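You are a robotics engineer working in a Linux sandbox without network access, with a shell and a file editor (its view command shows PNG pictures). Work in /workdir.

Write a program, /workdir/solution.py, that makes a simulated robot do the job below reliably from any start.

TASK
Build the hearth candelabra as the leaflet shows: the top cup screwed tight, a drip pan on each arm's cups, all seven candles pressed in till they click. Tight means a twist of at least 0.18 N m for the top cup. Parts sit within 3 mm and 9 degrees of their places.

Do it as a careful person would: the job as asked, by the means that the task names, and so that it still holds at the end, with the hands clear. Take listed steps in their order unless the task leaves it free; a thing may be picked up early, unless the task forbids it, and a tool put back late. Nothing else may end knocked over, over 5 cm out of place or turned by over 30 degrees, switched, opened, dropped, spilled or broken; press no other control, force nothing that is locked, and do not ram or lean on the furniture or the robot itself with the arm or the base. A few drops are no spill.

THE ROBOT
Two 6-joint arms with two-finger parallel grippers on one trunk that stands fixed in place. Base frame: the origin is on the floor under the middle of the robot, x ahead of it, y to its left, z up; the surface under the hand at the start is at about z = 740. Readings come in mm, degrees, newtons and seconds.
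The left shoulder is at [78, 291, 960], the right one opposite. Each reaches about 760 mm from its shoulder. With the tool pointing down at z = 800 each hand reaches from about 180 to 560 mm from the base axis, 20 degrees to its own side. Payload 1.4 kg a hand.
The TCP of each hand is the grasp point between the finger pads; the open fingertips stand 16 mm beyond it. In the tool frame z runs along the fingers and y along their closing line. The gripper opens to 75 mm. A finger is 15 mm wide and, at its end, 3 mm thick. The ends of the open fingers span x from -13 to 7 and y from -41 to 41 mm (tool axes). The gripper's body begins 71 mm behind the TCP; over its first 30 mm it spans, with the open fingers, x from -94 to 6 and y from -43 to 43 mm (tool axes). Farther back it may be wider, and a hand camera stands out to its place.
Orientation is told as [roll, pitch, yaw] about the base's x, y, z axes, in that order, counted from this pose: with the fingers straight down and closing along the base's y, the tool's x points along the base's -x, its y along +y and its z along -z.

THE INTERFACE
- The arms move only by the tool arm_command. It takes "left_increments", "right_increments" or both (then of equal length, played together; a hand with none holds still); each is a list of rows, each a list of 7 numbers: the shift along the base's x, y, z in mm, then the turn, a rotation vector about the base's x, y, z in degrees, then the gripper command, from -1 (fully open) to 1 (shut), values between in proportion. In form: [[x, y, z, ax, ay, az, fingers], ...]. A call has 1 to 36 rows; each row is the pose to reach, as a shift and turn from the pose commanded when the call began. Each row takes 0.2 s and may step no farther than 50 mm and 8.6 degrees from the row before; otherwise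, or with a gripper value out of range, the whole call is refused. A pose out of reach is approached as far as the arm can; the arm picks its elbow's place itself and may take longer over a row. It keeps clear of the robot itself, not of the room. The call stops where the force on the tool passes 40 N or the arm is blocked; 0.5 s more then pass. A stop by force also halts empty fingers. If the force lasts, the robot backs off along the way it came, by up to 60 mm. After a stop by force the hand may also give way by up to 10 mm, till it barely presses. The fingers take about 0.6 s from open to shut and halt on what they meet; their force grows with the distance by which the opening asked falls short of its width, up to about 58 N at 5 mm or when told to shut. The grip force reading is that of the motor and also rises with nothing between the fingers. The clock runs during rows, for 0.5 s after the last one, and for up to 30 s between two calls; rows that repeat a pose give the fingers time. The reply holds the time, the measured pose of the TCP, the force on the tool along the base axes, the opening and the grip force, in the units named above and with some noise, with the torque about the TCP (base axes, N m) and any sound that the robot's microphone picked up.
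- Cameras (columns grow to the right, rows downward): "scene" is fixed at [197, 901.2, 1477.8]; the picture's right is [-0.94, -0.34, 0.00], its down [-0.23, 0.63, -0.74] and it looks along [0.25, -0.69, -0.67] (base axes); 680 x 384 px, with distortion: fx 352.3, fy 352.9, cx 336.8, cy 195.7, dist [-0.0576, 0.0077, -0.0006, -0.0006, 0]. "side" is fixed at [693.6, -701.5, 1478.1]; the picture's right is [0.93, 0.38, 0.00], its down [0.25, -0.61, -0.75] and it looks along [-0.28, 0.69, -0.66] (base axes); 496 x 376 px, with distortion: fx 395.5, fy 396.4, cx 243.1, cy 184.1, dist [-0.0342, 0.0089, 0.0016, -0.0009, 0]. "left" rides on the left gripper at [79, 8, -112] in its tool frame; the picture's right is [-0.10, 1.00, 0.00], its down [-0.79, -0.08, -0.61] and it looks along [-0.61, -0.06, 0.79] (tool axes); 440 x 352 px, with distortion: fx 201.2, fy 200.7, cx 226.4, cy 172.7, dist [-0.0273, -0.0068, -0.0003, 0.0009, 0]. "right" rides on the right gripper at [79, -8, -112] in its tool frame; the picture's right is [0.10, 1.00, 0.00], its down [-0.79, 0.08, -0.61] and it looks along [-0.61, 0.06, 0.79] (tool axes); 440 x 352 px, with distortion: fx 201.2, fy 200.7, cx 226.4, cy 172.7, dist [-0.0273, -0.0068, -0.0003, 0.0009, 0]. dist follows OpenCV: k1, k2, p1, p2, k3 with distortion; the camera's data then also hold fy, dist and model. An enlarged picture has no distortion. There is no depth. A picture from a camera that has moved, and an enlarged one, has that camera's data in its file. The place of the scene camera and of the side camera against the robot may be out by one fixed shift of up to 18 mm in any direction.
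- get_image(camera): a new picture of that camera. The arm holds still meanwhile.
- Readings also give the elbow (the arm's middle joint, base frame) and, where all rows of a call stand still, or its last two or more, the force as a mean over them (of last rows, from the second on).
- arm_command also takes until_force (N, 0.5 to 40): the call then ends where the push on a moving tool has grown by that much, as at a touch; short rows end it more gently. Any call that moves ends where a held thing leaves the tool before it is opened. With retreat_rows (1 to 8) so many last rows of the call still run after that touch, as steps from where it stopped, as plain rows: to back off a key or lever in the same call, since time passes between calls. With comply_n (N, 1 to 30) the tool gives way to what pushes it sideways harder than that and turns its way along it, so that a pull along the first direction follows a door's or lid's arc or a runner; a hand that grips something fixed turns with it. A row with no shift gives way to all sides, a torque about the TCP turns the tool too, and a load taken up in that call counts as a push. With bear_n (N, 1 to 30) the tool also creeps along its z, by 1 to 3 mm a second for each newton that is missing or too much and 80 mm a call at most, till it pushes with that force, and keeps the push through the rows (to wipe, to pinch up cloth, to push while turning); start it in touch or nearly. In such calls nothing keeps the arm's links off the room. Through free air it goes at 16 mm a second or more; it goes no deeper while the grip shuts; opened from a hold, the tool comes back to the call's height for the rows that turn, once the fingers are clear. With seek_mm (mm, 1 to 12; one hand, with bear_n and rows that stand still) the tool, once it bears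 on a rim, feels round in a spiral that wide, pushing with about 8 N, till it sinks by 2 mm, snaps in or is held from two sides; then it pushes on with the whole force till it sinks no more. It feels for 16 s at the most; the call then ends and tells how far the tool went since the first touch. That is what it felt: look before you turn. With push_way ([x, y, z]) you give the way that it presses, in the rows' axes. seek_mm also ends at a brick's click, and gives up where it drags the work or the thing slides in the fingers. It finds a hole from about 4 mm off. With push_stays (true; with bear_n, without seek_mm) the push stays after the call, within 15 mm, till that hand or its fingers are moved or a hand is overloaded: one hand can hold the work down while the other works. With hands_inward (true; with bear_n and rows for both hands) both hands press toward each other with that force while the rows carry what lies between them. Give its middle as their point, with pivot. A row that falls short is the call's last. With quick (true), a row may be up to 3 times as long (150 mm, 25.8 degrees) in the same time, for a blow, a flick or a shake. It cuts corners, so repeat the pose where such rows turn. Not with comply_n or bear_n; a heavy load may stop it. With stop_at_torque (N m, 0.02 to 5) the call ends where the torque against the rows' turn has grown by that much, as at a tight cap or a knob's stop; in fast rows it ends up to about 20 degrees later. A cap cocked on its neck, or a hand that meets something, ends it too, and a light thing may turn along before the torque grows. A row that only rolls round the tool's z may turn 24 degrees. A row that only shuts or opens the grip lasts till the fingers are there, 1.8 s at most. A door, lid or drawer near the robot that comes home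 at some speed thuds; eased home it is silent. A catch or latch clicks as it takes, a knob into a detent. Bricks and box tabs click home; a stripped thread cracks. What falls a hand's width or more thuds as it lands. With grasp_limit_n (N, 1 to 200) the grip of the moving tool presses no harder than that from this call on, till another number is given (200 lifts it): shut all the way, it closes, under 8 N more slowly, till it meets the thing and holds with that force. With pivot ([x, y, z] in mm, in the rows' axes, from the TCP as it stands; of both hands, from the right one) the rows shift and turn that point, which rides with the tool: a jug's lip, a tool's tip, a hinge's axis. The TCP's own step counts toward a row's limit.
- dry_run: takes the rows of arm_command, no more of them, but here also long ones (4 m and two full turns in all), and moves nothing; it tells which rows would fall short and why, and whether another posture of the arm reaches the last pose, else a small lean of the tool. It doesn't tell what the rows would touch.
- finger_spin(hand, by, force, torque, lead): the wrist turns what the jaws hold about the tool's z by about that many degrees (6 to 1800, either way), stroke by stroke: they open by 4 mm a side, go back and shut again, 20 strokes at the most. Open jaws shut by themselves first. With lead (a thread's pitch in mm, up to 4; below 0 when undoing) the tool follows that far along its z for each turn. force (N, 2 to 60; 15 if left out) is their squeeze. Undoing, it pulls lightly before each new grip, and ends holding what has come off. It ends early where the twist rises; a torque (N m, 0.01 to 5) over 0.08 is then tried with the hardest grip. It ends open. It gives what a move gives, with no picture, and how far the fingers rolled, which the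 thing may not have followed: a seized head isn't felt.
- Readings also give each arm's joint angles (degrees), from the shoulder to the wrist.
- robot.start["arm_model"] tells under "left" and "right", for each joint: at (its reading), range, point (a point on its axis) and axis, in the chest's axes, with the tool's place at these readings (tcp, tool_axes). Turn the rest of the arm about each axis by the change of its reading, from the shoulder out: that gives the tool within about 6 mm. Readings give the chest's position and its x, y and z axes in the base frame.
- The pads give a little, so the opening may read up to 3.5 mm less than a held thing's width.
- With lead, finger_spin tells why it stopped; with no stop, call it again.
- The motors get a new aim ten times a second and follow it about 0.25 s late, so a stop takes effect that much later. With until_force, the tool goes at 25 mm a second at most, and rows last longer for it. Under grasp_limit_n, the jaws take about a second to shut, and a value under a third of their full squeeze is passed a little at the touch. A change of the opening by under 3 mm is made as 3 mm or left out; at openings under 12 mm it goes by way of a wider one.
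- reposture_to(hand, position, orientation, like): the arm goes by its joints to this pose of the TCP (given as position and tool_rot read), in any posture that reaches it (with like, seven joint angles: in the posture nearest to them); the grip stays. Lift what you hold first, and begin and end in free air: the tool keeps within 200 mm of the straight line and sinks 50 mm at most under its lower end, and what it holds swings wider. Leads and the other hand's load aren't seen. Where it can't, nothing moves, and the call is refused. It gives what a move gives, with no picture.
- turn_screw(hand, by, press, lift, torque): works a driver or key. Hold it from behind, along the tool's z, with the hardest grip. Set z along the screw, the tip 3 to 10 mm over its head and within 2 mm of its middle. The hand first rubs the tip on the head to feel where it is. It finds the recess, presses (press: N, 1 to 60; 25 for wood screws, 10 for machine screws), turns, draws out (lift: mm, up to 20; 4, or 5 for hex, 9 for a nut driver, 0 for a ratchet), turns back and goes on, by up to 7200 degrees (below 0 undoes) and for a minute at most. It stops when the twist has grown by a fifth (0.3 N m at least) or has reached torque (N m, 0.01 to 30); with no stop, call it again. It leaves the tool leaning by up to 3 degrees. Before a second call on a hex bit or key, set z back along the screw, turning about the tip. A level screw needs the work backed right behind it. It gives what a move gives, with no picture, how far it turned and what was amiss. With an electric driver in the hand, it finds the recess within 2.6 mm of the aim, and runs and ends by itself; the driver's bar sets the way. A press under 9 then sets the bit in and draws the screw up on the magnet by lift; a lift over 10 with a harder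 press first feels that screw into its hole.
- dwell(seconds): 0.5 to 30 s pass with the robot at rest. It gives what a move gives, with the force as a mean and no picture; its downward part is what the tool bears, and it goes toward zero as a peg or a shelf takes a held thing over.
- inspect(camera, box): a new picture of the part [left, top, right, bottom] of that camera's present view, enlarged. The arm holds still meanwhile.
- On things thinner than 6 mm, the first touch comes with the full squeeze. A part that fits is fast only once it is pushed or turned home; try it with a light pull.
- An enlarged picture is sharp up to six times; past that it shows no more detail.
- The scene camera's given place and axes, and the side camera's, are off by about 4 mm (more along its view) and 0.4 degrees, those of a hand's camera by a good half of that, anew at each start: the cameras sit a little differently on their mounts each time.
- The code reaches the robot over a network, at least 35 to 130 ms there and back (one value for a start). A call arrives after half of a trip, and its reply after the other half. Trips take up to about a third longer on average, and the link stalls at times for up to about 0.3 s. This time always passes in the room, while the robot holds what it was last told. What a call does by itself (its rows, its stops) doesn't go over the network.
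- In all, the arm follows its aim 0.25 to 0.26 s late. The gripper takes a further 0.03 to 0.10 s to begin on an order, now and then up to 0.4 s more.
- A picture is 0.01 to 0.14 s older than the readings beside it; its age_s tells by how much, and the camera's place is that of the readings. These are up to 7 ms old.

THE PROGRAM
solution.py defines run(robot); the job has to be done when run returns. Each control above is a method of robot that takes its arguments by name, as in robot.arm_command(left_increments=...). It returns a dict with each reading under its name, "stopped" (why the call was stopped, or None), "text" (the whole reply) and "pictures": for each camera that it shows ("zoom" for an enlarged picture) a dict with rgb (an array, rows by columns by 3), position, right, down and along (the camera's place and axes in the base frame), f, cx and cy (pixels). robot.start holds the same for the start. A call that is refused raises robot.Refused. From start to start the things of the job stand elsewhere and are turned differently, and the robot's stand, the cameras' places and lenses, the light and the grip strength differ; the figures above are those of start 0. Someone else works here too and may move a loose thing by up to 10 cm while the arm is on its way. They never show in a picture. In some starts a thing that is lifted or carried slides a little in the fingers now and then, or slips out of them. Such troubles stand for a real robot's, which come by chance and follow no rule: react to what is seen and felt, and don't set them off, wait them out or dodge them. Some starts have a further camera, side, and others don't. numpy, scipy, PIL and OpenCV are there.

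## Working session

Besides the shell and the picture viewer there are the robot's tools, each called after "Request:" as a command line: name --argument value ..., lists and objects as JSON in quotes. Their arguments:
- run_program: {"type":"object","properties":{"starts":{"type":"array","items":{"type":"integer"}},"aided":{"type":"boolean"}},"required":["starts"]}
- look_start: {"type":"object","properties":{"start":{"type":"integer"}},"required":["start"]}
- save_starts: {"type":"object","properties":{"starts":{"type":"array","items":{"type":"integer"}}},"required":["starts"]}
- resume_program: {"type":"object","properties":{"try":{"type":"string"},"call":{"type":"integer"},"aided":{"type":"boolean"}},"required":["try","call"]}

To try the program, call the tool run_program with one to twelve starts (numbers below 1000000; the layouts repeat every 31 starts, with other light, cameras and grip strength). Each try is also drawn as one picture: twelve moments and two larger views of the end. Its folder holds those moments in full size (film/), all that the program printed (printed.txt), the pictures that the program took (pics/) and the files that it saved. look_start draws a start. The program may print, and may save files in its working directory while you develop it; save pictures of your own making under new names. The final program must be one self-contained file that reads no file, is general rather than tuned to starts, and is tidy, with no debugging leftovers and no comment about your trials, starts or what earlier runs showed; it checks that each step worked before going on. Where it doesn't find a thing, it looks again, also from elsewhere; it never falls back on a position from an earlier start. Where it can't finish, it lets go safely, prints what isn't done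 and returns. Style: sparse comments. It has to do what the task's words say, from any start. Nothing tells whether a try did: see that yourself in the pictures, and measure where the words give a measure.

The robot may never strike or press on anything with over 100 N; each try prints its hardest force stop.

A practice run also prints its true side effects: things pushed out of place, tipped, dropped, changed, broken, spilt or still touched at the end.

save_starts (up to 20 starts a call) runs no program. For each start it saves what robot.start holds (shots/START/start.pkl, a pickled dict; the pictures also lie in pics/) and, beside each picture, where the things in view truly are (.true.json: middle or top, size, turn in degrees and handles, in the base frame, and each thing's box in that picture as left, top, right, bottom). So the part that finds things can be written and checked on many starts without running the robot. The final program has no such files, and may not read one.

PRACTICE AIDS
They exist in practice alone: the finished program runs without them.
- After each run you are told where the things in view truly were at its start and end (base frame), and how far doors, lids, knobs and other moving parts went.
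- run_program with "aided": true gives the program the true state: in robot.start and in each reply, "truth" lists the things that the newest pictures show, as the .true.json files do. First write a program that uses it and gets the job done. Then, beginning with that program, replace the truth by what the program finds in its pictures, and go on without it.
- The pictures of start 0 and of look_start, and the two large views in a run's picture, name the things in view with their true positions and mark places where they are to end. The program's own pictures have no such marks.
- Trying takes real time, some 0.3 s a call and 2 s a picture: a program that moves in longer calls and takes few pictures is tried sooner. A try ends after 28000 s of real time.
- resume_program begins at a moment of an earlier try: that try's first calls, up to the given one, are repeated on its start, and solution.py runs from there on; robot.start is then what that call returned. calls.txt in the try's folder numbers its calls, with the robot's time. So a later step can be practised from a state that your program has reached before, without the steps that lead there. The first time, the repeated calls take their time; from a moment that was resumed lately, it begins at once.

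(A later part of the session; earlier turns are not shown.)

Request:
run_program --starts '[0,1,2]' --aided true

```text
start 0: the program ran to its end; ended at 957 s after 482 calls; force stops 0; side effects: none; picture: runs/026_start0/film.png
truly, at the start (base frame, mm): candelabra foot middle [483.0, 116.0, 827.0], turned 91.0 degrees; brass sleeve middle [242.0, 247.0, 754.0], turned 20.0 degrees; long iron arm middle [515.0, 433.0, 760.0], turned 0.0 degrees; brass sleeve middle [450.0, 263.0, 754.0], turned 71.0 degrees; medium iron arm middle [473.0, 339.0, 760.0], turned 1.0 degrees; brass sleeve middle [359.0, 53.0, 754.0], turned 158.0 degrees; short iron arm middle [344.0, 578.0, 760.0], turned 23.0 degrees; drip pan middle [281.0, 10.0, 745.0], turned 154.0 degrees; drip pan middle [430.0, -53.0, 745.0], turned 163.0 degrees; drip pan middle [343.0, -252.0, 745.0], turned 151.0 degrees; drip pan middle [391.0, 239.0, 745.0], turned 92.0 degrees; drip pan middle [356.0, -400.0, 745.0], turned 13.0 degrees; drip pan middle [542.0, -8.0, 745.0], turned -50.0 degrees; top cup middle [325.0, 203.0, 756.0], turned -78.0 degrees; dinner candle middle [490.0, -135.0, 794.0], turned -94.0 degrees; dinner candle middle [486.0, -187.0, 794.0], turned -94.0 degrees
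truly, at the end (base frame, mm): candelabra foot middle [308.0, -55.0, 827.0], turned 60.0 degrees; brass sleeve middle [308.0, -55.0, 790.0], turned 92.0 degrees; long iron arm middle [308.0, -55.0, 824.0], turned -119.0 degrees; brass sleeve middle [308.0, -55.0, 874.0], turned 24.0 degrees; medium iron arm middle [308.0, -55.0, 866.0], turned -60.0 degrees; brass sleeve middle [308.0, -55.0, 832.0], turned -34.0 degrees; short iron arm middle [308.0, -55.0, 908.0], turned -4.0 degrees; drip pan middle [316.0, 122.0, 745.0], turned 167.0 degrees; drip pan middle [280.0, -495.0, 745.0], turned 86.0 degrees; drip pan middle [343.0, -252.0, 745.0], turned 151.0 degrees; drip pan middle [391.0, 239.0, 745.0], turned 92.0 degrees; drip pan middle [356.0, -400.0, 745.0], turned 13.0 degrees; drip pan middle [542.0, -8.0, 745.0], turned -50.0 degrees; top cup middle [206.0, -113.0, 755.0], turned 122.0 degrees; dinner candle middle [490.0, -135.0, 794.0], turned -94.0 degrees; dinner candle middle [486.0, -187.0, 794.0], turned -94.0 degrees
Stopped: no top cup can be brought to its place. Not done: top cup, drip pan on the long arm, drip pan on the long arm, drip pan on the medium arm, drip pan on the medium arm, drip pan on the short arm, drip pan on the short arm, candle on the long arm, candle on the long arm, candle on the medium arm, candle on the medium arm, candle on the short arm, candle on the short arm, candle in the top cup.
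calls 482 real 905 cpu 115

start 1: the program ran to its end; ended at 1926 s after 960 calls; force stops 0; side effects: none; picture: runs/026_start1/film.png
truly, at the start (base frame, mm): candelabra foot middle [432.0, 305.0, 827.0], turned -7.0 degrees; brass sleeve middle [406.0, 161.0, 754.0], turned 71.0 degrees; long iron arm middle [330.0, 613.0, 760.0], turned -6.0 degrees; brass sleeve middle [544.0, 35.0, 754.0], turned -126.0 degrees; medium iron arm middle [302.0, 436.0, 760.0], turned -6.0 degrees; brass sleeve middle [268.0, -36.0, 754.0], turned -155.0 degrees; short iron arm middle [439.0, 524.0, 760.0], turned 3.0 degrees; drip pan middle [337.0, 171.0, 745.0], turned -68.0 degrees; drip pan middle [376.0, -218.0, 745.0], turned -178.0 degrees; drip pan middle [415.0, -320.0, 745.0], turned 171.0 degrees; drip pan middle [253.0, -177.0, 745.0], turned -66.0 degrees; drip pan middle [259.0, 74.0, 745.0], turned -104.0 degrees; drip pan middle [230.0, -272.0, 745.0], turned 79.0 degrees; top cup middle [260.0, 258.0, 756.0], turned 19.0 degrees; dinner candle middle [473.0, -51.0, 794.0], turned -91.0 degrees; dinner candle middle [472.0, -103.0, 794.0], turned -91.0 degrees
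truly, at the end (base frame, mm): candelabra foot middle [321.0, 21.0, 827.0], turned -60.0 degrees; brass sleeve middle [322.0, 21.0, 790.0], turned -13.0 degrees; long iron arm middle [322.0, 21.0, 824.0], turned -121.0 degrees; brass sleeve middle [321.0, 21.0, 874.0], turned -178.0 degrees; medium iron arm middle [321.0, 21.0, 866.0], turned -63.0 degrees; brass sleeve middle [322.0, 21.0, 832.0], turned -83.0 degrees; short iron arm middle [321.0, 21.0, 908.0], turned -2.0 degrees; drip pan middle [397.0, 17.0, 909.0], turned -59.0 degrees; drip pan middle [274.0, 114.0, 867.0], turned 168.0 degrees; drip pan middle [252.0, -96.0, 825.0], turned -178.0 degrees; drip pan middle [247.0, 25.0, 909.0], turned 135.0 degrees; drip pan middle [391.0, 136.0, 825.0], turned -32.0 degrees; drip pan middle [369.0, -73.0, 867.0], turned 53.0 degrees; top cup middle [321.0, 21.0, 922.0], turned 157.0 degrees; dinner candle middle [391.0, 137.0, 870.0], turned -50.0 degrees; dinner candle middle [247.0, 24.0, 954.0], turned -40.0 degrees
The candelabra is built.
calls 960 real 2037 cpu 87

start 2: the program ran to its end; ended at 1917 s after 898 calls; force stops 0; side effects: none; picture: runs/026_start2/film.png
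truly, at the start (base frame, mm): candelabra foot middle [518.0, 162.0, 827.0], turned 92.0 degrees; brass sleeve middle [297.0, 189.0, 754.0], turned 25.0 degrees; long iron arm middle [479.0, 490.0, 760.0], turned 11.0 degrees; brass sleeve middle [398.0, 183.0, 754.0], turned -62.0 degrees; medium iron arm middle [437.0, 406.0, 760.0], turned 1.0 degrees; brass sleeve middle [388.0, 125.0, 754.0], turned 116.0 degrees; short iron arm middle [442.0, 625.0, 760.0], turned 11.0 degrees; drip pan middle [304.0, 21.0, 745.0], turned 28.0 degrees; drip pan middle [275.0, -66.0, 745.0], turned -132.0 degrees; drip pan middle [228.0, -178.0, 745.0], turned 81.0 degrees; drip pan middle [348.0, -379.0, 745.0], turned -140.0 degrees; drip pan middle [394.0, -169.0, 745.0], turned 93.0 degrees; drip pan middle [286.0, -280.0, 745.0], turned 170.0 degrees; top cup middle [435.0, 46.0, 756.0], turned 74.0 degrees; dinner candle middle [465.0, -75.0, 794.0], turned -74.0 degrees; dinner candle middle [480.0, -125.0, 794.0], turned -74.0 degrees
truly, at the end (base frame, mm): candelabra foot middle [300.0, -14.0, 827.0], turned 60.0 degrees; brass sleeve middle [300.0, -15.0, 790.0], turned 85.0 degrees; long iron arm middle [300.0, -14.0, 824.0], turned -121.0 degrees; brass sleeve middle [299.0, -14.0, 832.0], turned 18.0 degrees; medium iron arm middle [300.0, -14.0, 866.0], turned -62.0 degrees; brass sleeve middle [300.0, -14.0, 874.0], turned 171.0 degrees; short iron arm middle [300.0, -14.0, 908.0], turned -2.0 degrees; drip pan middle [370.0, 101.0, 825.0], turned 86.0 degrees; drip pan middle [225.0, -12.0, 909.0], turned -98.0 degrees; drip pan middle [229.0, -130.0, 825.0], turned 44.0 degrees; drip pan middle [348.0, -107.0, 867.0], turned -142.0 degrees; drip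 pan middle [375.0, -17.0, 909.0], turned 127.0 degrees; drip pan middle [250.0, 80.0, 867.0], turned -73.0 degrees; top cup middle [300.0, -14.0, 922.0], turned 74.0 degrees; dinner candle middle [348.0, -107.0, 912.0], turned -134.0 degrees; dinner candle middle [369.0, 101.0, 870.0], turned -48.0 degrees
The candelabra is built.
calls 898 real 2037 cpu 79
```

```bash
cd /workdir && cat tmp/reh.txt; grep -E "MOVE|FIT|TROUBLE|STOP|SOUND|SITES|seated" runs/026_start0/notes.txt | cut -c1-220; ls runs/026_start0 | head -40
```

```text
1 The candelabra is built. [290. -60.] 75 moves 5 ['top cup'] [(-1.71, 'long arm', '0.26'), (-1.62, 'sleeve 1', '0.44')]  11s
0 The candelabra is built. [310. -40.] 60 moves 5 ['top cup'] [(-1.63, 'sleeve 1', '0.44'), (-1.6, 'long arm', '0.26')]  11s
2 The candelabra is built. [290.  -0.] 60 moves 6 ['top cup'] [(-1.63, 'sleeve 1', '0.44'), (-0.9, 'sleeve 2', '0.25')]  12s
3 The candelabra is built. [330. -40.] 75 moves 6 ['top cup', 'top cup'] [(-1.84, 'long arm', '0.26'), (-1.63, 'sleeve 1', '0.44')]  12s
5 The candelabra is built. [350. -60.] 45 moves 5 ['top cup'] [(-4.94, 'long arm', '0.84'), (-3.66, 'sleeve 3', '2.78')]  16s
4 The candelabra is built. [310. -40.] 60 moves 4 ['top cup'] [(-1.65, 'sleeve 1', '0.44'), (-1.63, 'sleeve 3', '1.00')]  18s
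7 The candelabra is built. [330. -60.] 60 moves 5 ['top cup'] [(-3.31, 'long arm', '0.40'), (-2.66, 'candle in the top cup', '2.25')]  18s
6 The candelabra is built. [330. -40.] 75 moves 4 ['top cup'] [(-1.63, 'sleeve 1', '0.44'), (-1.2, 'long arm', '0.26')]  22s
8 Stopped: no top cup can be brought to its place. Not done: top cup, drip pan on the long a [ 390. -100.] 165 moves 3 [] [(-3.36, 'long arm', '2.50'), (-3.29, 'medium arm', '2.86')] {' no top cup can be brought to its place'} 9s
9 The candelabra is built. [350. -60.] 75 moves 4 ['top cup', 'top cup'] [(-1.97, 'sleeve 3', '1.36'), (-1.65, 'sleeve 1', '0.44')]  18s
10 Stopped: no drip pan can be brought to its place. Not done: drip pan on the short arm, can [310. -20.] 60 moves 6 ['top cup', 'top cup'] [(-1.62, 'sleeve 1', '0.44'), (-1.38, 'sleeve 3', '0.03')] {' no drip pan can be brought to its place'} 24s
11 The candelabra is built. [350. -60.] 45 moves 6 ['top cup', 'top cup'] [(-4.93, 'long arm', '0.84'), (-4.0, 'sleeve 3', '2.78')]  12s
12 Stopped: no drip pan can be brought to its place. Not done: drip pan on the short arm, can [ 370. -100.] 45 moves 4 ['long arm', 'top cup'] [(-3.34, 'long arm', '2.50'), (-1.74, 'sleeve 1', '0.44')] {' no drip pan can be brought to its place'} 12s
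13 Stopped: no drip pan can be brought to its place. Not done: drip pan on the short arm, can [310. -40.] 60 moves 7 ['top cup', 'top cup'] [(-1.61, 'sleeve 1', '0.44'), (-0.91, 'sleeve 2', '0.25')] {' no drip pan can be brought to its place'} 30s
14 The candelabra is built. [310. -40.] 60 moves 3 ['top cup'] [(-1.63, 'sleeve 1', '0.44'), (-0.91, 'sleeve 2', '0.25')]  18s
16 The candelabra is built. [370. -60.] 60 moves 4 ['top cup'] [(-3.57, 'drip pan on the short arm', '2.78'), (-2.01, 'drip pan on the short arm', '1.78')]  10s
15 The candelabra is built. [350. -60.] 75 moves 6 ['top cup'] [(-3.35, 'long arm', '0.40'), (-3.09, 'sleeve 3', '2.25')]  10s
18 The candelabra is built. [330. -40.] 60 moves 6 ['top cup'] [(-1.65, 'sleeve 1', '0.44'), (-0.93, 'sleeve 2', '0.25')]  13s
17 Stopped: no top cup can be brought to its place. Not done: top cup, drip pan on the long a [390. -80.] 0 moves 4 [] [(-3.39, 'long arm', '2.50'), (-3.35, 'sleeve 3', '2.78')] {' no top cup can be brought to its place'} 21s
19 The candelabra is built. [330. -40.] 75 moves 5 ['top cup'] [(-2.27, 'sleeve 3', '1.36'), (-1.64, 'sleeve 1', '0.44')]  10s
20 The candelabra is built. [350. -60.] 105 moves 5 ['top cup'] [(-3.08, 'long arm', '0.33'), (-1.88, 'short arm', '0.84')]  10s
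21 The candelabra is built. [330. -60.] 90 moves 4 ['top cup', 'top cup'] [(-2.77, 'long arm', '0.40'), (-1.68, 'sleeve 1', '0.44')]  14s
22 The candelabra is built. [350. -60.] 60 moves 6 ['top cup', 'top cup'] [(-1.88, 'drip pan on the short arm', '1.36'), (-1.74, 'sleeve 1', '0.44')]  10s
23 The candelabra is built. [330. -80.] 60 moves 4 ['top cup'] [(-2.01, 'sleeve 3', '1.36'), (-1.65, 'sleeve 1', '0.44')]  10s
24 The candelabra is built. [350.  60.] 105 moves 6 ['top cup', 'top cup'] [(-3.65, 'drip pan on the short arm', '2.78'), (-1.62, 'sleeve 1', '0.44')]  12s
25 The candelabra is built. [330. -40.] 75 moves 7 ['top cup', 'top cup'] [(-3.73, 'sleeve 3', '2.78'), (-2.86, 'sleeve 2', '2.25')]  13s
27 Stopped: no top cup can be brought to its place. Not done: top cup, drip pan on the long a [390. -80.] 15 moves 4 [] [(-3.49, 'long arm', '2.50'), (-2.37, 'sleeve 2', '1.78')] {' no top cup can be brought to its place'} 33s
28 The candelabra is built. [310. -80.] 75 moves 5 ['top cup', 'top cup'] [(-3.42, 'long arm', '2.50'), (-1.85, 'medium arm', '1.15')]  12s
29 The candelabra is built. [370. -60.] 165 moves 6 ['top cup', 'medium arm'] [(-3.36, 'long arm', '2.50'), (-2.81, 'medium arm', '2.50')]  11s
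30 The candelabra is built. [350. -60.] 135 moves 5 ['top cup'] [(-3.05, 'long arm', '0.33'), (-1.65, 'sleeve 1', '0.44')]  11s
26 Stopped: no candle can be brought to its place. Not done: candle on the short arm, candle  [ 390. -100.] 120 moves 4 ['top cup', 'top cup'] [(-3.45, 'drip pan on the short arm', '1.78'), (-3.32, 'long arm', '2.50')] {' no candle can be brought to its place'} 100s
[68 71s] SITES [(np.float64(4.5), array([310., -60.]), 60), (np.float64(4.5), array([310., -40.]), 60), (np.float64(4.7), array([310., -20.]), 60)]
[68 71s] MOVE drip pan [279.28   8.88 745.01] to [320. 120. 740.] left -0.22 0.00
[92 134s] MOVE drip pan [428.62 -54.8  745.  ] to [ 280. -500.  740.] right -0.22 0.00
[117 198s] MOVE top cup [323.48 201.87 755.7 ] to [340. 500. 740.] left -5.36 3.36
[139 251s] MOVE sleeve [357.92  51.79 754.  ] to [380. 160. 740.] left -0.28 0.00
[159 297s] MOVE foot [482.86 114.09 826.33] to [310.   -60.   739.33] left -0.73 0.25
[185 364s] FIT sleeve 1 [242.25 245.96 754.  ] left -1.65 0.44
[208 417s]   seated sleeve 1 [0.11 0.01 0.05] 1.00
[208 417s] FIT long arm [517.23 430.46 760.  ] left -2.24 0.26
[237 487s]   seated long arm [-0.06  0.09  0.09] 1.00
[237 487s] FIT sleeve 2 [377.42 160.47 753.99] left -0.93 0.25
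[259 536s]   seated sleeve 2 [ 0.13 -0.01  0.09] 1.00
[259 536s] FIT medium arm [474.7  337.1  759.99] left -0.68 0.33
[293 610s]   seated medium arm [-0.05  0.05  0.06] 1.00
[293 610s] FIT sleeve 3 [451.14 261.05 754.  ] left -0.64 0.11
[316 657s]   seated sleeve 3 [-0.08  0.03  0.04] 1.00
[316 657s] FIT short arm [346.89 576.61 760.  ] left -0.64 0.33
[342 711s]   seated short arm [-0.03  0.03 -0.01] 1.00
[342 711s] FIT top cup [342.84 499.91 760.5 ] left -0.79 0.00
[347 722s] TROUBLE the top cup isn't where it was
[350 724s] FIT top cup [396.86 565.65 760.5 ] left -0.79 0.00
[388 800s] STOP arm_command stopped in row 2 (left hand): the torque grew by the amount asked; the commanded pose is now the measured one
[426 846s] SOUND ['heard: thud']
[446 873s] TROUBLE the top cup isn't on the candelabra
[480 920s] TROUBLE no top cup can be brought to its place
[480 920s] TROUBLE no top cup can be brought to its place
[480 920s] TROUBLE no top cup can be brought to its place
[480 920s] TROUBLE no top cup can be brought to its place
calls.txt
film
film.png
log.pkl
notes.txt
pics
printed.txt
snap_183.pkl
snap_208.pkl
snap_237.pkl
snap_259.pkl
snap_293.pkl
snap_316.pkl
snap_342.pkl
solution.py
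```

View /workdir/runs/026_start1/film.png

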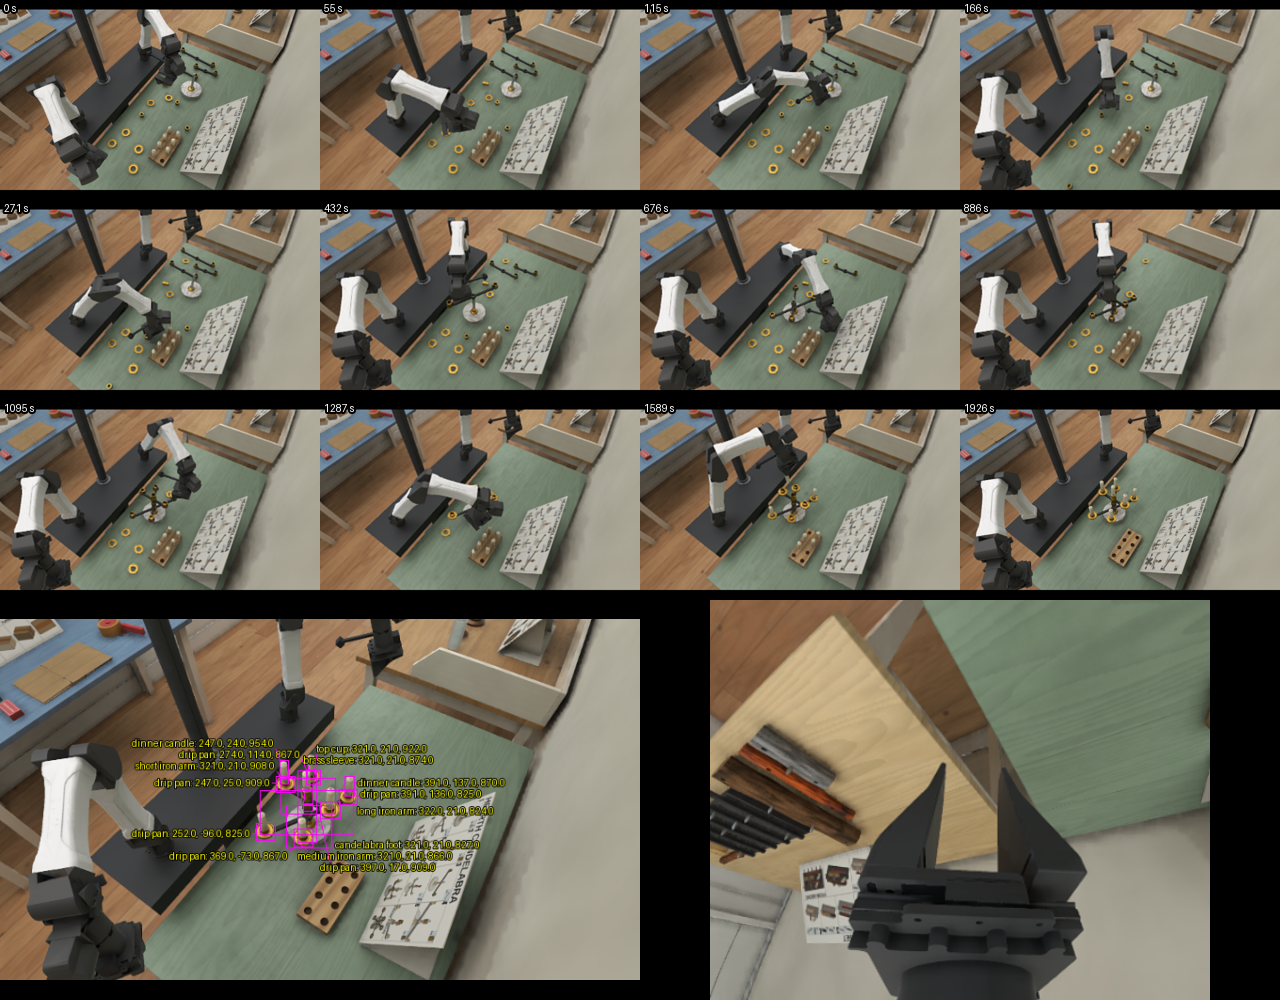

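```bash
cd /workdir && awk '/^\[35[0-9] |^\[3[6-9][0-9] |^\[4[0-4][0-9] /' runs/026_start0/notes.txt | cut -c1-190 | head -150
```

```text
[350 724s]     match top cup 1 0.77 0.77 0.95
[350 724s]     match sleeve 1 0.68 0.43 0.69
[350 724s]     match long arm 1 0.50 0.56 0.79
[350 724s]     match top cup 0 0.48 0.38 0.44
[350 724s]   found top cup True [396.86 565.65 760.5 ]
[350 724s] FIT top cup [396.86 565.65 760.5 ] left -0.79 0.00
[352 730s]     resync l
[352 730s]     travel l [397. 566. 805.] err [ 1.2  2.1  4.6  0.9 -0.7  0. ] F [-2. -2.  1.]
[353 730s]   fit top cup sup 0.73 n 683 d [-0.9 -0.2  0.2 -0.  -0.2 -0. ] sd [ 2.8  2.6  1.4  0.3  0.3 14.8]
[354 732s]     slide l [396. 565. 797.] err [-0.6 -0.5  2.1  0.1  0.1 -0. ] F [ 1. -0.  0.]
[355 736s]     slide l [396. 565. 760.] err [-0.6 -0.4  3.2  0.2 -0.1 -0. ] F [0. 1. 0.]
[356 740s]     settle l [396. 565. 760.] err [ 0.2 -0.5 -0.2  0.1 -0.  -0. ] F [-1. -0. -0.]
[357 741s]     fingers l 0 w 31.00
[358 744s]     slide l [396. 565. 800.] err [ 0.5  0.1 -4.2 -0.3  0.4 -0. ] F [ 3.  2. -1.]
[359 744s]   fit top cup sup 0.78 n 683 d [ 0.6  0.4  0.4  0.  -0.2  0. ] sd [1.9 1.5 2.  2.1 2.6 1.5]
[362 755s]     resync l
[362 755s]     travel l [310. -57. 947.] err [-0.1  0.4  2.7 -0.6  0.2  0.3] F [-1.  2. -2.]
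[363 755s]   fit top cup sup 0.78 n 744 d [-0. -0.  0. -0.  0.  0.] sd [0.8 0.3 0.8 0.6 1.  1.6]
[364 755s]   fit foot sup 0.91 n 196 d [-0.4  0.8 -0.4  0.3 -0.  -0. ] sd [1.9 2.  1.4 0.4 0.4 1.1]
[364 755s]   aim [ 0.24 -0.28 11.08 -0.82  0.24  0.32] [0.53 0.42 0.89 0.3  0.33 1.93]
[365 760s]     settle l [309. -57. 939.] err [ 0.1 -0.3 -1.   0.2  0.2  0. ] F [ 0. -2. -1.]
[366 760s]   fit top cup sup 0.78 n 745 d [ 0. -0.  0. -0. -0. -0.] sd [0.8 0.3 0.7 0.6 1.  1.7]
[367 760s]   fit foot sup 0.93 n 169 d [ 1.6  0.3  0.3  0.1 -0.2  0.1] sd [1.3 1.4 1.2 0.3 0.3 1.1]
[367 760s]   aim [-1.15 -0.59 -1.13  0.14  0.32 -0.03] [0.52 0.51 0.87 0.29 0.31 2.  ]
[368 765s]     settle l [310. -57. 939.] err [-0.3  1.  -0.3 -0.  -0.2 -0. ] F [ 0.  0. -1.]
[369 765s]   fit top cup sup 0.78 n 744 d [0. 0. 0. 0. 0. 0.] sd [0.8 0.3 0.7 0.6 1.  1.7]
[370 765s]   fit foot sup 0.94 n 170 d [-0.7 -0.1  0.   0.1  0.1  0.2] sd [1.1 1.3 1.1 0.3 0.3 1.1]
[370 765s]   aim [ 0.25  1.03 -0.25 -0.04 -0.27  0.03] [0.55 0.44 0.87 0.28 0.31 2.05]
[372 774s]     settle l [310. -57. 939.] err [ 1.4 -0.3  3.5 -0.2 -0.   0. ] F [ 0. -2. -0.]
[373 774s]   fit top cup sup 0.77 n 744 d [ 0. -0.  0. -0.  0. -0.] sd [0.8 0.3 0.7 0.6 1.  1.8]
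[374 774s]   fit foot sup 0.93 n 174 d [ 0.8  0.3  0.1  0.1 -0.1  0.2] sd [1.3 1.6 1.2 0.3 0.3 1.1]
[374 774s]   aim [ 0.81 -0.63  3.5  -0.21  0.08 -0.02] [0.47 0.48 0.87 0.28 0.3  2.11]
[376 783s]     settle l [310. -57. 939.] err [-0.   0.5 -0.9  0.1  0.   0.1] F [ 1. -2. -1.]
[377 783s]   fit top cup sup 0.78 n 744 d [-0.  0.  0.  0.  0.  0.] sd [0.8 0.3 0.7 0.6 1.  1.9]
[378 783s]   fit foot sup 0.96 n 169 d [-0.   0.1 -0.1  0.1 -0.   0. ] sd [1.1 1.4 1.2 0.3 0.2 1.1]
[378 783s]   aim [-0.03  0.43 -0.81  0.1   0.05  0.1 ] [0.53 0.48 0.89 0.28 0.3  2.17]
[379 787s]     slide l [310. -57. 923.] err [-0.8 -0.4  5.1 -0.2 -0.1 -0.1] F [ 1. -1.  1.]
[379 787s]   stage 164.50 169.59
[380 787s]   fit foot sup 0.95 n 150 d [-0.9 -0.7 -0.2  0.1 -0.   0.1] sd [3.4 3.9 2.9 0.7 0.6 1.2]
[380 787s]   cup 169.77
[383 792s]     fingers l 47.00 w 47.00
[384 793s]     fingers l 54 w 54.00
[387 798s]     fingers l 0 w 25.50
[388 800s] STOP arm_command stopped in row 2 (left hand): the torque grew by the amount asked; the commanded pose is now the measured one
[388 800s]   stroke False 169.50 26.00 [-0.01, 0.07, 0.05] [-0.3, -0.2, -0.1]
[389 801s]     fingers l 54 w 53.80
[391 802s]     resync l
[392 803s]     slide l [309. -57. 945.] err [  0.9   3.7 -10.9   2.2  -1.9 -67.3] F [ 2. -3.  1.]
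[394 812s]     settle l [309. -57. 945.] err [  2.2  -0.7  -7.4   1.5  -3.  -69.5] F [ 0.  0. -1.]
[395 813s]     fingers l 0 w 30.50
[396 814s]   twist 3.00 0.02 0.00
[397 815s]   twist 4.50 0.02 -0.20
[398 816s]   twist 6.00 -0.01 -0.30
[399 817s]   twist 7.50 0.03 -0.40
[400 818s]   twist 9.00 0.07 -0.49
[401 819s]   twist 10.50 -0.01 -0.77
[402 820s]   twist 12.00 0.02 -1.13
[403 821s]   twist 13.50 0.00 -1.31
[404 822s]   twist 15.00 0.01 -1.58
[405 823s]   twist 16.50 0.01 -1.74
[406 824s]   twist 18.00 -0.01 -1.92
[407 825s]   twist 19.50 0.00 -2.18
[408 826s]   twist 21.00 0.01 -2.52
[409 827s]   twist 22.50 -0.01 -2.60
[410 828s]   twist 24.00 -0.01 -2.68
[411 830s]   twist 25.50 0.03 -2.94
[412 830s]   twist 27.00 0.03 -3.26
[413 832s]   twist 28.50 0.02 -3.35
[414 833s]   twist 30.00 0.01 -3.59
[415 834s]   twist 31.50 -0.02 -4.04
[416 835s]   twist 33.00 -0.02 -4.12
[417 836s]   twist 34.50 0.00 -4.37
[418 837s]   twist 36.00 0.00 -4.68
[419 838s]   twist 37.50 -0.03 -4.92
[420 839s]   twist 39.00 -0.01 -5.00
[421 840s]   twist 40.50 -0.01 -5.23
[422 842s]   twist 42.00 0.00 -5.53
[423 842s]   twist 43.50 0.03 -5.61
[424 844s]   twist 45.00 -0.02 -5.70
[426 846s] SOUND ['heard: thud']
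[426 846s]     fingers l 54 w 53.80
[429 852s]     fingers l 0 w 0.00
[430 854s]     fingers l 54 w 54.00
[432 856s]     slide l [240. -90. 984.] err [ -0.6   0.3 -40.2  -0.7  -0.3   2.1] F [ 0. -0.  1.]
[433 856s]   fit top cup sup 0.17 n 582 d [ 0.7  2.1 -3.8  0.8 -0.2 -0. ] sd [1.6 1.7 3.3 1.3 1.2 2.3]
[434 856s]   fit top cup sup 0.20 n 416 d [-24.7  -5.2  29.5   3.3 -23.3   0. ] sd [ 2.2  2.3 15.4  3.3  3.2  4.6]
[436 861s]     resync l
[436 861s]     travel l [ 299.  -44. 1054.] err [ 3.4 -1.1 -2.6 -0.1 -0.5  1.4] F [-2.  1. -3.]
[437 861s]   fit top cup sup 0.10 n 526 d [ -6.4 -10.3  11.   -2.4   1.6  -0. ] sd [2.  2.  3.3 1.2 1.2 2.3]
[438 861s]   fit top cup sup 0.20 n 375 d [-19.9 -15.2  28.5  13.6 -10.7   0. ] sd [ 2.5  2.5 15.4  3.2  3.2  4.6]
[440 867s]     resync l
[440 867s]     travel l [ 314.    3. 1041.] err [-0.8  0.8 -0.7  0.6  0.6  0.2] F [ 1. -1.  1.]
[441 867s]   fit top cup sup 0.08 n 528 d [  0.9   3.7 -11.7  -0.4   0.9  -0. ] sd [2.1 1.8 3.4 1.2 1.3 2.3]
[442 867s]   fit top cup sup 0.24 n 342 d [28.8 -4.  15.   0.4  8.2 -0. ] sd [ 2.6  2.3 15.4  3.2  3.3  4.6]
[444 873s]     resync l
[444 873s]     travel l [ 250.  -41. 1041.] err [-0.7  1.5 -1.7  0.2  0.5 -0.2] F [-1.  0. -0.]
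[445 873s]   fit top cup sup 0.17 n 523 d [-8.4 -8.  -8.2  0.2 -1.2  0. ] sd [1.9 2.1 3.5 1.3 1.2 2.3]
[446 873s]   fit top cup sup 0.25 n 317 d [10.1 10.1 21.5  1.   8.4 -0. ] sd [ 2.4  2.6 15.4  3.3  3.2  4.6]
[446 873s] TROUBLE the top cup isn't on the candelabra
[447 875s]     fingers l 75 w 75.00
[449 875s]   fit drip pan sup 0.81 n 435 d [ 2.  -2.5  0.5 -0.  -0.2  0. ] sd [ 2.6  3.4  2.4  0.4  0.3 15. ]
```

```bash
cd /workdir && for s in 1 2; do grep -E "MOVE|FIT|TROUBLE|STOP|SOUND|SITES|seated|stroke|twist|cup " runs/026_start$s/notes.txt | grep -v "fit top\|match" | cut -c1-150; done | head -230
```

```text
[35 26s]   found top cup True [252.8  259.13 755.7 ]
[75 82s] SITES [(np.float64(9.2), array([310.,  20.]), 60), (np.float64(9.2), array([290., -60.]), 75), (np.float64(9.4), array([290.,  20.]), 60)]
[75 82s] MOVE sleeve [394.73 159.49 754.  ] to [ 360. -460.  740.] right -0.95 0.69
[99 144s] MOVE drip pan [247.28  73.02 745.01] to [260. 540. 740.] left -0.22 0.00
[121 196s] MOVE drip pan [325.82 169.91 745.  ] to [320. 200. 740.] left -0.22 0.00
[139 227s] MOVE sleeve [256.17 -35.68 754.  ] to [ 360. -140.  740.] right -0.25 0.00
[160 274s] MOVE foot [423.09 302.61 826.33] to [310.    20.   739.33] left -0.38 0.00
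[185 336s] FIT sleeve 1 [ 359.94 -460.28  754.01] right -1.62 0.44
[210 396s]   seated sleeve 1 [-0.05 -0.07  0.04] 1.00
[210 396s] FIT long arm [322.01 610.83 760.  ] left -0.43 0.07
[259 499s]   seated long arm [-0.04  0.02  0.06] 1.00
[259 499s] FIT sleeve 2 [ 361.53 -139.15  753.99] right -0.97 0.25
[284 556s]   seated sleeve 2 [0.04 0.04 0.04] 1.00
[284 556s] FIT medium arm [293.68 434.86 760.  ] left -0.33 0.10
[333 650s]   seated medium arm [-0.12  0.03  0.08] 1.00
[333 650s] FIT sleeve 3 [533.13  31.93 753.99] left -1.39 0.69
[362 711s]   seated sleeve 3 [-0.11  0.    0.03] 1.00
[362 711s] FIT short arm [432.09 522.12 759.99] left -0.46 0.19
[397 785s]   seated short arm [0.06 0.01 0.04] 1.00
[397 785s] MOVE top cup [250.47 256.68 755.71] to [400. 280. 740.] left -4.68 3.36
[417 827s] FIT top cup [404.75 279.9  760.5 ] left -0.31 0.00
[437 863s]   cup 169.54
[447 888s]   stroke True 169.50 25.10 [-0.1, -0.03, 0.02] [-0.5, 1.1, 0.0]
[453 904s]   stroke True 168.75 25.70 [-0.1, -0.01, 0.03] [0.7, 0.8, 0.0]
[459 920s]   stroke True 168.00 25.10 [-0.04, -0.04, 0.02] [0.4, -0.2, 0.0]
[465 937s]   stroke True 167.25 25.50 [-0.12, -0.04, 0.07] [0.4, 2.2, 0.2]
[471 954s]   stroke True 166.50 25.30 [-0.13, 0.01, 0.04] [0.5, 1.9, -0.3]
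[477 969s]   stroke True 165.75 25.30 [-0.09, -0.06, 0.06] [-0.5, 0.9, 0.0]
[483 986s]   stroke True 165.00 25.50 [-0.11, 0.0, 0.02] [0.5, 0.7, 0.2]
[489 1002s]   stroke True 164.25 25.30 [-0.18, -0.17, 0.07] [-0.4, 0.6, -0.7]
[495 1019s]   stroke True 163.50 25.30 [0.03, 0.01, 0.04] [0.1, -0.9, 0.4]
[500 1029s] STOP arm_command stopped in row 3 (left hand): the torque grew by the amount asked; the commanded pose is now the measured one
[500 1029s]   stroke False 162.75 25.50 [-0.03, -0.08, -0.12] [1.2, -1.3, 2.5]
[506 1038s]   twist 3.00 0.32 -0.30
[507 1038s]   twist 4.50 0.30 -0.90
[508 1039s]   twist 6.00 0.28 -2.40
[509 1040s]   twist 7.50 0.35 -4.00
[510 1041s]   twist 9.00 0.32 -5.30
[511 1042s]   twist 10.50 0.36 -6.71
[512 1043s]   twist 12.00 0.39 -8.11
[513 1044s]   twist 13.50 0.41 -9.60
[514 1045s]   twist 15.00 0.41 -11.10
[515 1046s]   twist 16.50 0.40 -12.01
[516 1047s]   twist 18.00 0.47 -13.50
[517 1048s]   twist 19.50 0.47 -15.30
[518 1049s]   twist 21.00 0.44 -16.81
[519 1050s]   twist 22.50 0.36 -18.61
[520 1051s]   twist 24.00 0.35 -20.41
[521 1052s]   twist 25.50 0.30 -22.01
[522 1053s]   twist 27.00 0.29 -24.01
[523 1054s]   twist 28.50 0.16 -25.91
[524 1055s]   twist 30.00 0.26 -27.41
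[525 1056s]   twist 31.50 0.36 -28.11
[526 1056s]   twist 33.00 0.39 -29.11
[527 1057s]   twist 34.50 0.42 -30.01
[528 1058s]   twist 36.00 0.51 -31.41
[532 1063s]   seated top cup [ 0.06  0.01 -0.44] 1.00
[532 1063s] FIT drip pan on the long arm [259.96 539.14 745.  ] left -0.25 0.00
[554 1106s]   seated drip pan on the long arm [ 0.08 -0.03  0.1 ] 1.00
[554 1106s] FIT drip pan on the long arm [ 404.58 -322.42  744.98] right -0.26 0.00
[577 1151s]   seated drip pan on the long arm [ 0.01 -0.08  0.03] 1.00
[577 1151s] FIT drip pan on the medium arm [ 364.86 -220.5   744.99] right -0.33 0.03
[606 1209s]   seated drip pan on the medium arm [0.43 0.61 0.02] 1.00
[606 1209s] FIT drip pan on the medium arm [ 217.19 -273.54  745.01] right -0.40 0.11
[650 1307s]   seated drip pan on the medium arm [-0.1  -0.02  0.09] 1.00
[650 1307s] FIT drip pan on the short arm [ 241.01 -178.38  745.01] right -0.40 0.03
[677 1362s]   seated drip pan on the short arm [-0.08 -0.01  0.09] 1.00
[677 1362s] FIT drip pan on the short arm [318.08 199.59 745.  ] left -0.61 0.25
[701 1411s]   seated drip pan on the short arm [0.21 0.11 0.01] 1.00
[701 1411s] FIT candle on the long arm [462.16 -53.18 794.02] left -0.75 0.44
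[726 1464s] SOUND ['heard: snap']
[731 1470s]   seated candle on the long arm [-0.1  -0.05  0.14] 1.00
[733 1474s] FIT candle on the long arm [ 459.13 -209.14  794.01] right -0.25 0.00
[765 1540s] SOUND ['heard: snap']
[770 1546s]   seated candle on the long arm [0.14 0.03 0.01] 1.00
[772 1550s] FIT candle on the medium arm [ 513.01 -157.71  794.01] right -0.53 0.25
[800 1614s] SOUND ['heard: snap']
[805 1620s]   seated candle on the medium arm [-0.15 -0.12  0.07] 1.00
[807 1623s] FIT candle on the medium arm [ 461.87 -157.76  794.  ] right -0.32 0.00
[835 1679s] SOUND ['heard: snap']
[840 1685s]   seated candle on the medium arm [ 0.08  0.05 -0.07] 1.00
[842 1688s] FIT candle on the short arm [ 463.01 -107.34  794.05] right -0.42 0.11
[869 1746s] SOUND ['heard: snap']
[874 1752s]   seated candle on the short arm [-0.11  0.03 -0.01] 1.00
[876 1755s] FIT candle on the short arm [ 514.01 -105.54  794.05] right -0.72 0.44
[910 1826s] SOUND ['heard: snap']
[915 1832s]   seated candle on the short arm [0.05 0.05 0.03] 1.00
[917 1835s] FIT candle in the top cup [515.9  -54.61 794.06] right -0.59 0.25
[951 1910s] SOUND ['heard: snap']
[956 1916s]   seated candle in the top cup [0.   0.08 0.12] 1.00
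[29 29s]   found top cup True [445.09  43.7  755.7 ]
[70 70s] SITES [(np.float64(8.4), array([310., -20.]), 60), (np.float64(8.5), array([310., -40.]), 75), (np.float64(8.5), array([310., -60.]), 75)]
[70 70s] MOVE drip pan [310.53  19.05 745.01] to [400. 300. 740.] left -0.22 0.00
[92 129s] MOVE sleeve [396.5  122.27 754.  ] to [ 400. -280.  740.] right -0.39 0.03
[116 189s] MOVE drip pan [283.06 -68.07 745.  ] to [280. 560. 740.] left -0.22 0.00
[140 247s] MOVE drip pan [ 234.43 -179.36  745.01] to [ 480. -360.  740.] right -0.26 0.03
[163 304s] MOVE foot [528.29 157.97 826.33] to [310.   -20.   739.33] left -0.91 0.44
[191 380s] FIT sleeve 1 [306.44 186.32 754.  ] left -1.64 0.44
[215 438s]   seated sleeve 1 [ 0.01 -0.03  0.04] 1.00
[215 438s] FIT long arm [490.49 485.9  760.  ] left -1.66 0.26
[243 502s]   seated long arm [0.02 0.03 0.08] 1.00
[243 502s] FIT sleeve 2 [407.55 180.19 754.  ] left -0.93 0.25
[266 558s]   seated sleeve 2 [-0.02  0.01  0.06] 1.00
[266 558s] FIT medium arm [447.36 403.19 760.  ] left -0.39 0.19
[307 649s]   seated medium arm [0.07 0.   0.09] 1.00
[307 649s] FIT sleeve 3 [ 401.14 -279.37  754.  ] right -0.52 0.03
[332 701s]   seated sleeve 3 [ 0.07 -0.    0.04] 1.00
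[332 701s] FIT short arm [454.41 623.62 759.99] left -0.68 0.33
[360 766s]   seated short arm [-0.09  0.01  0.02] 1.00
[360 766s] MOVE top cup [443.61  43.29 755.7 ] to [380. 200. 740.] left -3.71 1.78
[383 820s] FIT top cup [381.65 199.52 760.51] left -0.54 0.00
[411 875s]   cup 169.83
[421 901s]   stroke True 169.50 25.00 [-0.08, -0.06, 0.06] [-0.1, 0.5, -0.5]
[427 919s]   stroke True 168.75 25.70 [-0.09, -0.05, 0.01] [-1.7, 1.1, -0.5]
[433 937s]   stroke True 168.00 25.00 [-0.11, -0.05, 0.06] [0.1, 1.7, 0.1]
[439 953s]   stroke True 167.25 25.70 [-0.1, -0.06, 0.04] [-0.2, 0.6, 0.1]
[445 970s]   stroke True 166.50 25.40 [-0.11, -0.06, 0.06] [-1.1, 1.4, 1.0]
[451 988s]   stroke True 165.75 25.40 [-0.15, -0.09, 0.07] [-0.5, 0.8, 0.2]
[457 1004s]   stroke True 165.00 25.70 [-0.15, -0.08, 0.09] [0.3, 1.1, 0.9]
[463 1021s]   stroke True 164.25 25.00 [-0.14, -0.04, 0.07] [0.9, -0.2, 0.1]
[469 1040s]   stroke True 163.50 25.40 [-0.11, -0.11, 0.0] [-1.0, 0.3, 0.0]
[474 1051s] STOP arm_command stopped in row 3 (left hand): the torque grew by the amount asked; the commanded pose is now the measured one
[474 1051s]   stroke False 162.75 25.70 [-0.15, -0.15, -0.22] [2.6, -2.1, 3.0]
[482 1068s]   twist 3.00 0.21 -0.60
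[483 1069s]   twist 4.50 0.19 -1.90
[484 1070s]   twist 6.00 0.07 -4.20
[485 1071s]   twist 7.50 0.09 -5.59
[486 1072s]   twist 9.00 0.18 -6.39
[487 1073s]   twist 10.50 0.29 -7.29
[488 1074s]   twist 12.00 0.28 -8.79
[489 1075s]   twist 13.50 0.35 -9.89
[490 1076s]   twist 15.00 0.38 -11.59
[491 1077s]   twist 16.50 0.35 -12.89
[492 1078s]   twist 18.00 0.38 -14.39
[493 1079s]   twist 19.50 0.36 -15.89
[494 1080s]   twist 21.00 0.41 -17.09
[495 1081s]   twist 22.50 0.41 -18.49
[496 1082s]   twist 24.00 0.47 -19.69
[497 1083s]   twist 25.50 0.48 -21.09
[498 1084s]   twist 27.00 0.50 -22.59
[502 1088s]   seated top cup [0.01 0.06 0.29] 1.00
[504 1091s] FIT drip pan on the long arm [400.46 298.63 745.  ] left -0.25 0.00
[528 1141s]   seated drip pan on the long arm [ 0.01 -0.01  0.07] 1.00
[528 1141s] FIT drip pan on the long arm [ 483.17 -360.13  745.01] right -0.25 0.00
[557 1208s]   seated drip pan on the long arm [0.12 0.05 0.06] 1.00
[557 1208s] FIT drip pan on the medium arm [ 292.69 -282.73  745.  ] right -0.29 0.00
[581 1262s]   seated drip pan on the medium arm [-0.08 -0.02  0.12] 1.00
[581 1262s] FIT drip pan on the medium arm [ 353.52 -382.37  745.  ] right -0.26 0.00
[610 1324s]   seated drip pan on the medium arm [ 0.08 -0.09  0.12] 1.00
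[610 1324s] FIT drip pan on the short arm [279.88 558.03 745.  ] left -0.28 0.03
[634 1375s]   seated drip pan on the short arm [ 0.07 -0.04  0.06] 1.00
[634 1375s] FIT drip pan on the short arm [ 400.98 -172.55  744.98] right -0.74 0.25
[658 1425s]   seated drip pan on the short arm [ 0.1  -0.14  0.06] 1.00
[658 1425s] FIT candle on the long arm [ 486.9  -128.4   794.03] right -0.70 0.44
[687 1487s] SOUND ['heard: snap']
[692 1493s]   seated candle on the long arm [-0.01 -0.08  0.04] 1.00
[692 1493s] FIT candle on the long arm [ 516.78 -229.51  794.03] right -0.27 0.00
[718 1548s] SOUND ['heard: snap']
[723 1554s]   seated candle on the long arm [ 0.09  0.03 -0.01] 1.00
[725 1559s] FIT candle on the medium arm [ 501.87 -180.16  794.03] right -0.43 0.11
[751 1616s] SOUND ['heard: snap']
[756 1622s]   seated candle on the medium arm [ 0.01 -0.01 -0.01] 1.00
[758 1625s] FIT candle on the medium arm [474.07 -79.89 794.05] right -0.37 0.03
[787 1686s] SOUND ['heard: snap']
[792 1692s]   seated candle on the medium arm [ 0.07 -0.04  0.04] 1.00
[794 1696s] FIT candle on the short arm [524.06 -65.49 794.03] right -0.52 0.25
[822 1762s] SOUND ['heard: snap']
[827 1768s]   seated candle on the short arm [-0.01 -0.03  0.04] 1.00
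[829 1772s] FIT candle on the short arm [ 538.34 -115.23  794.02] right -0.71 0.44
[856 1831s] SOUND ['heard: snap']
[861 1838s]   seated candle on the short arm [ 0.03 -0.06  0.03] 1.00
[863 1841s] FIT candle in the top cup [ 552.21 -164.72  794.01] right -0.71 0.44
[889 1898s] SOUND ['heard: snap']
[894 1905s]   seated candle in the top cup [ 0.02 -0.    0.03] 1.00
```

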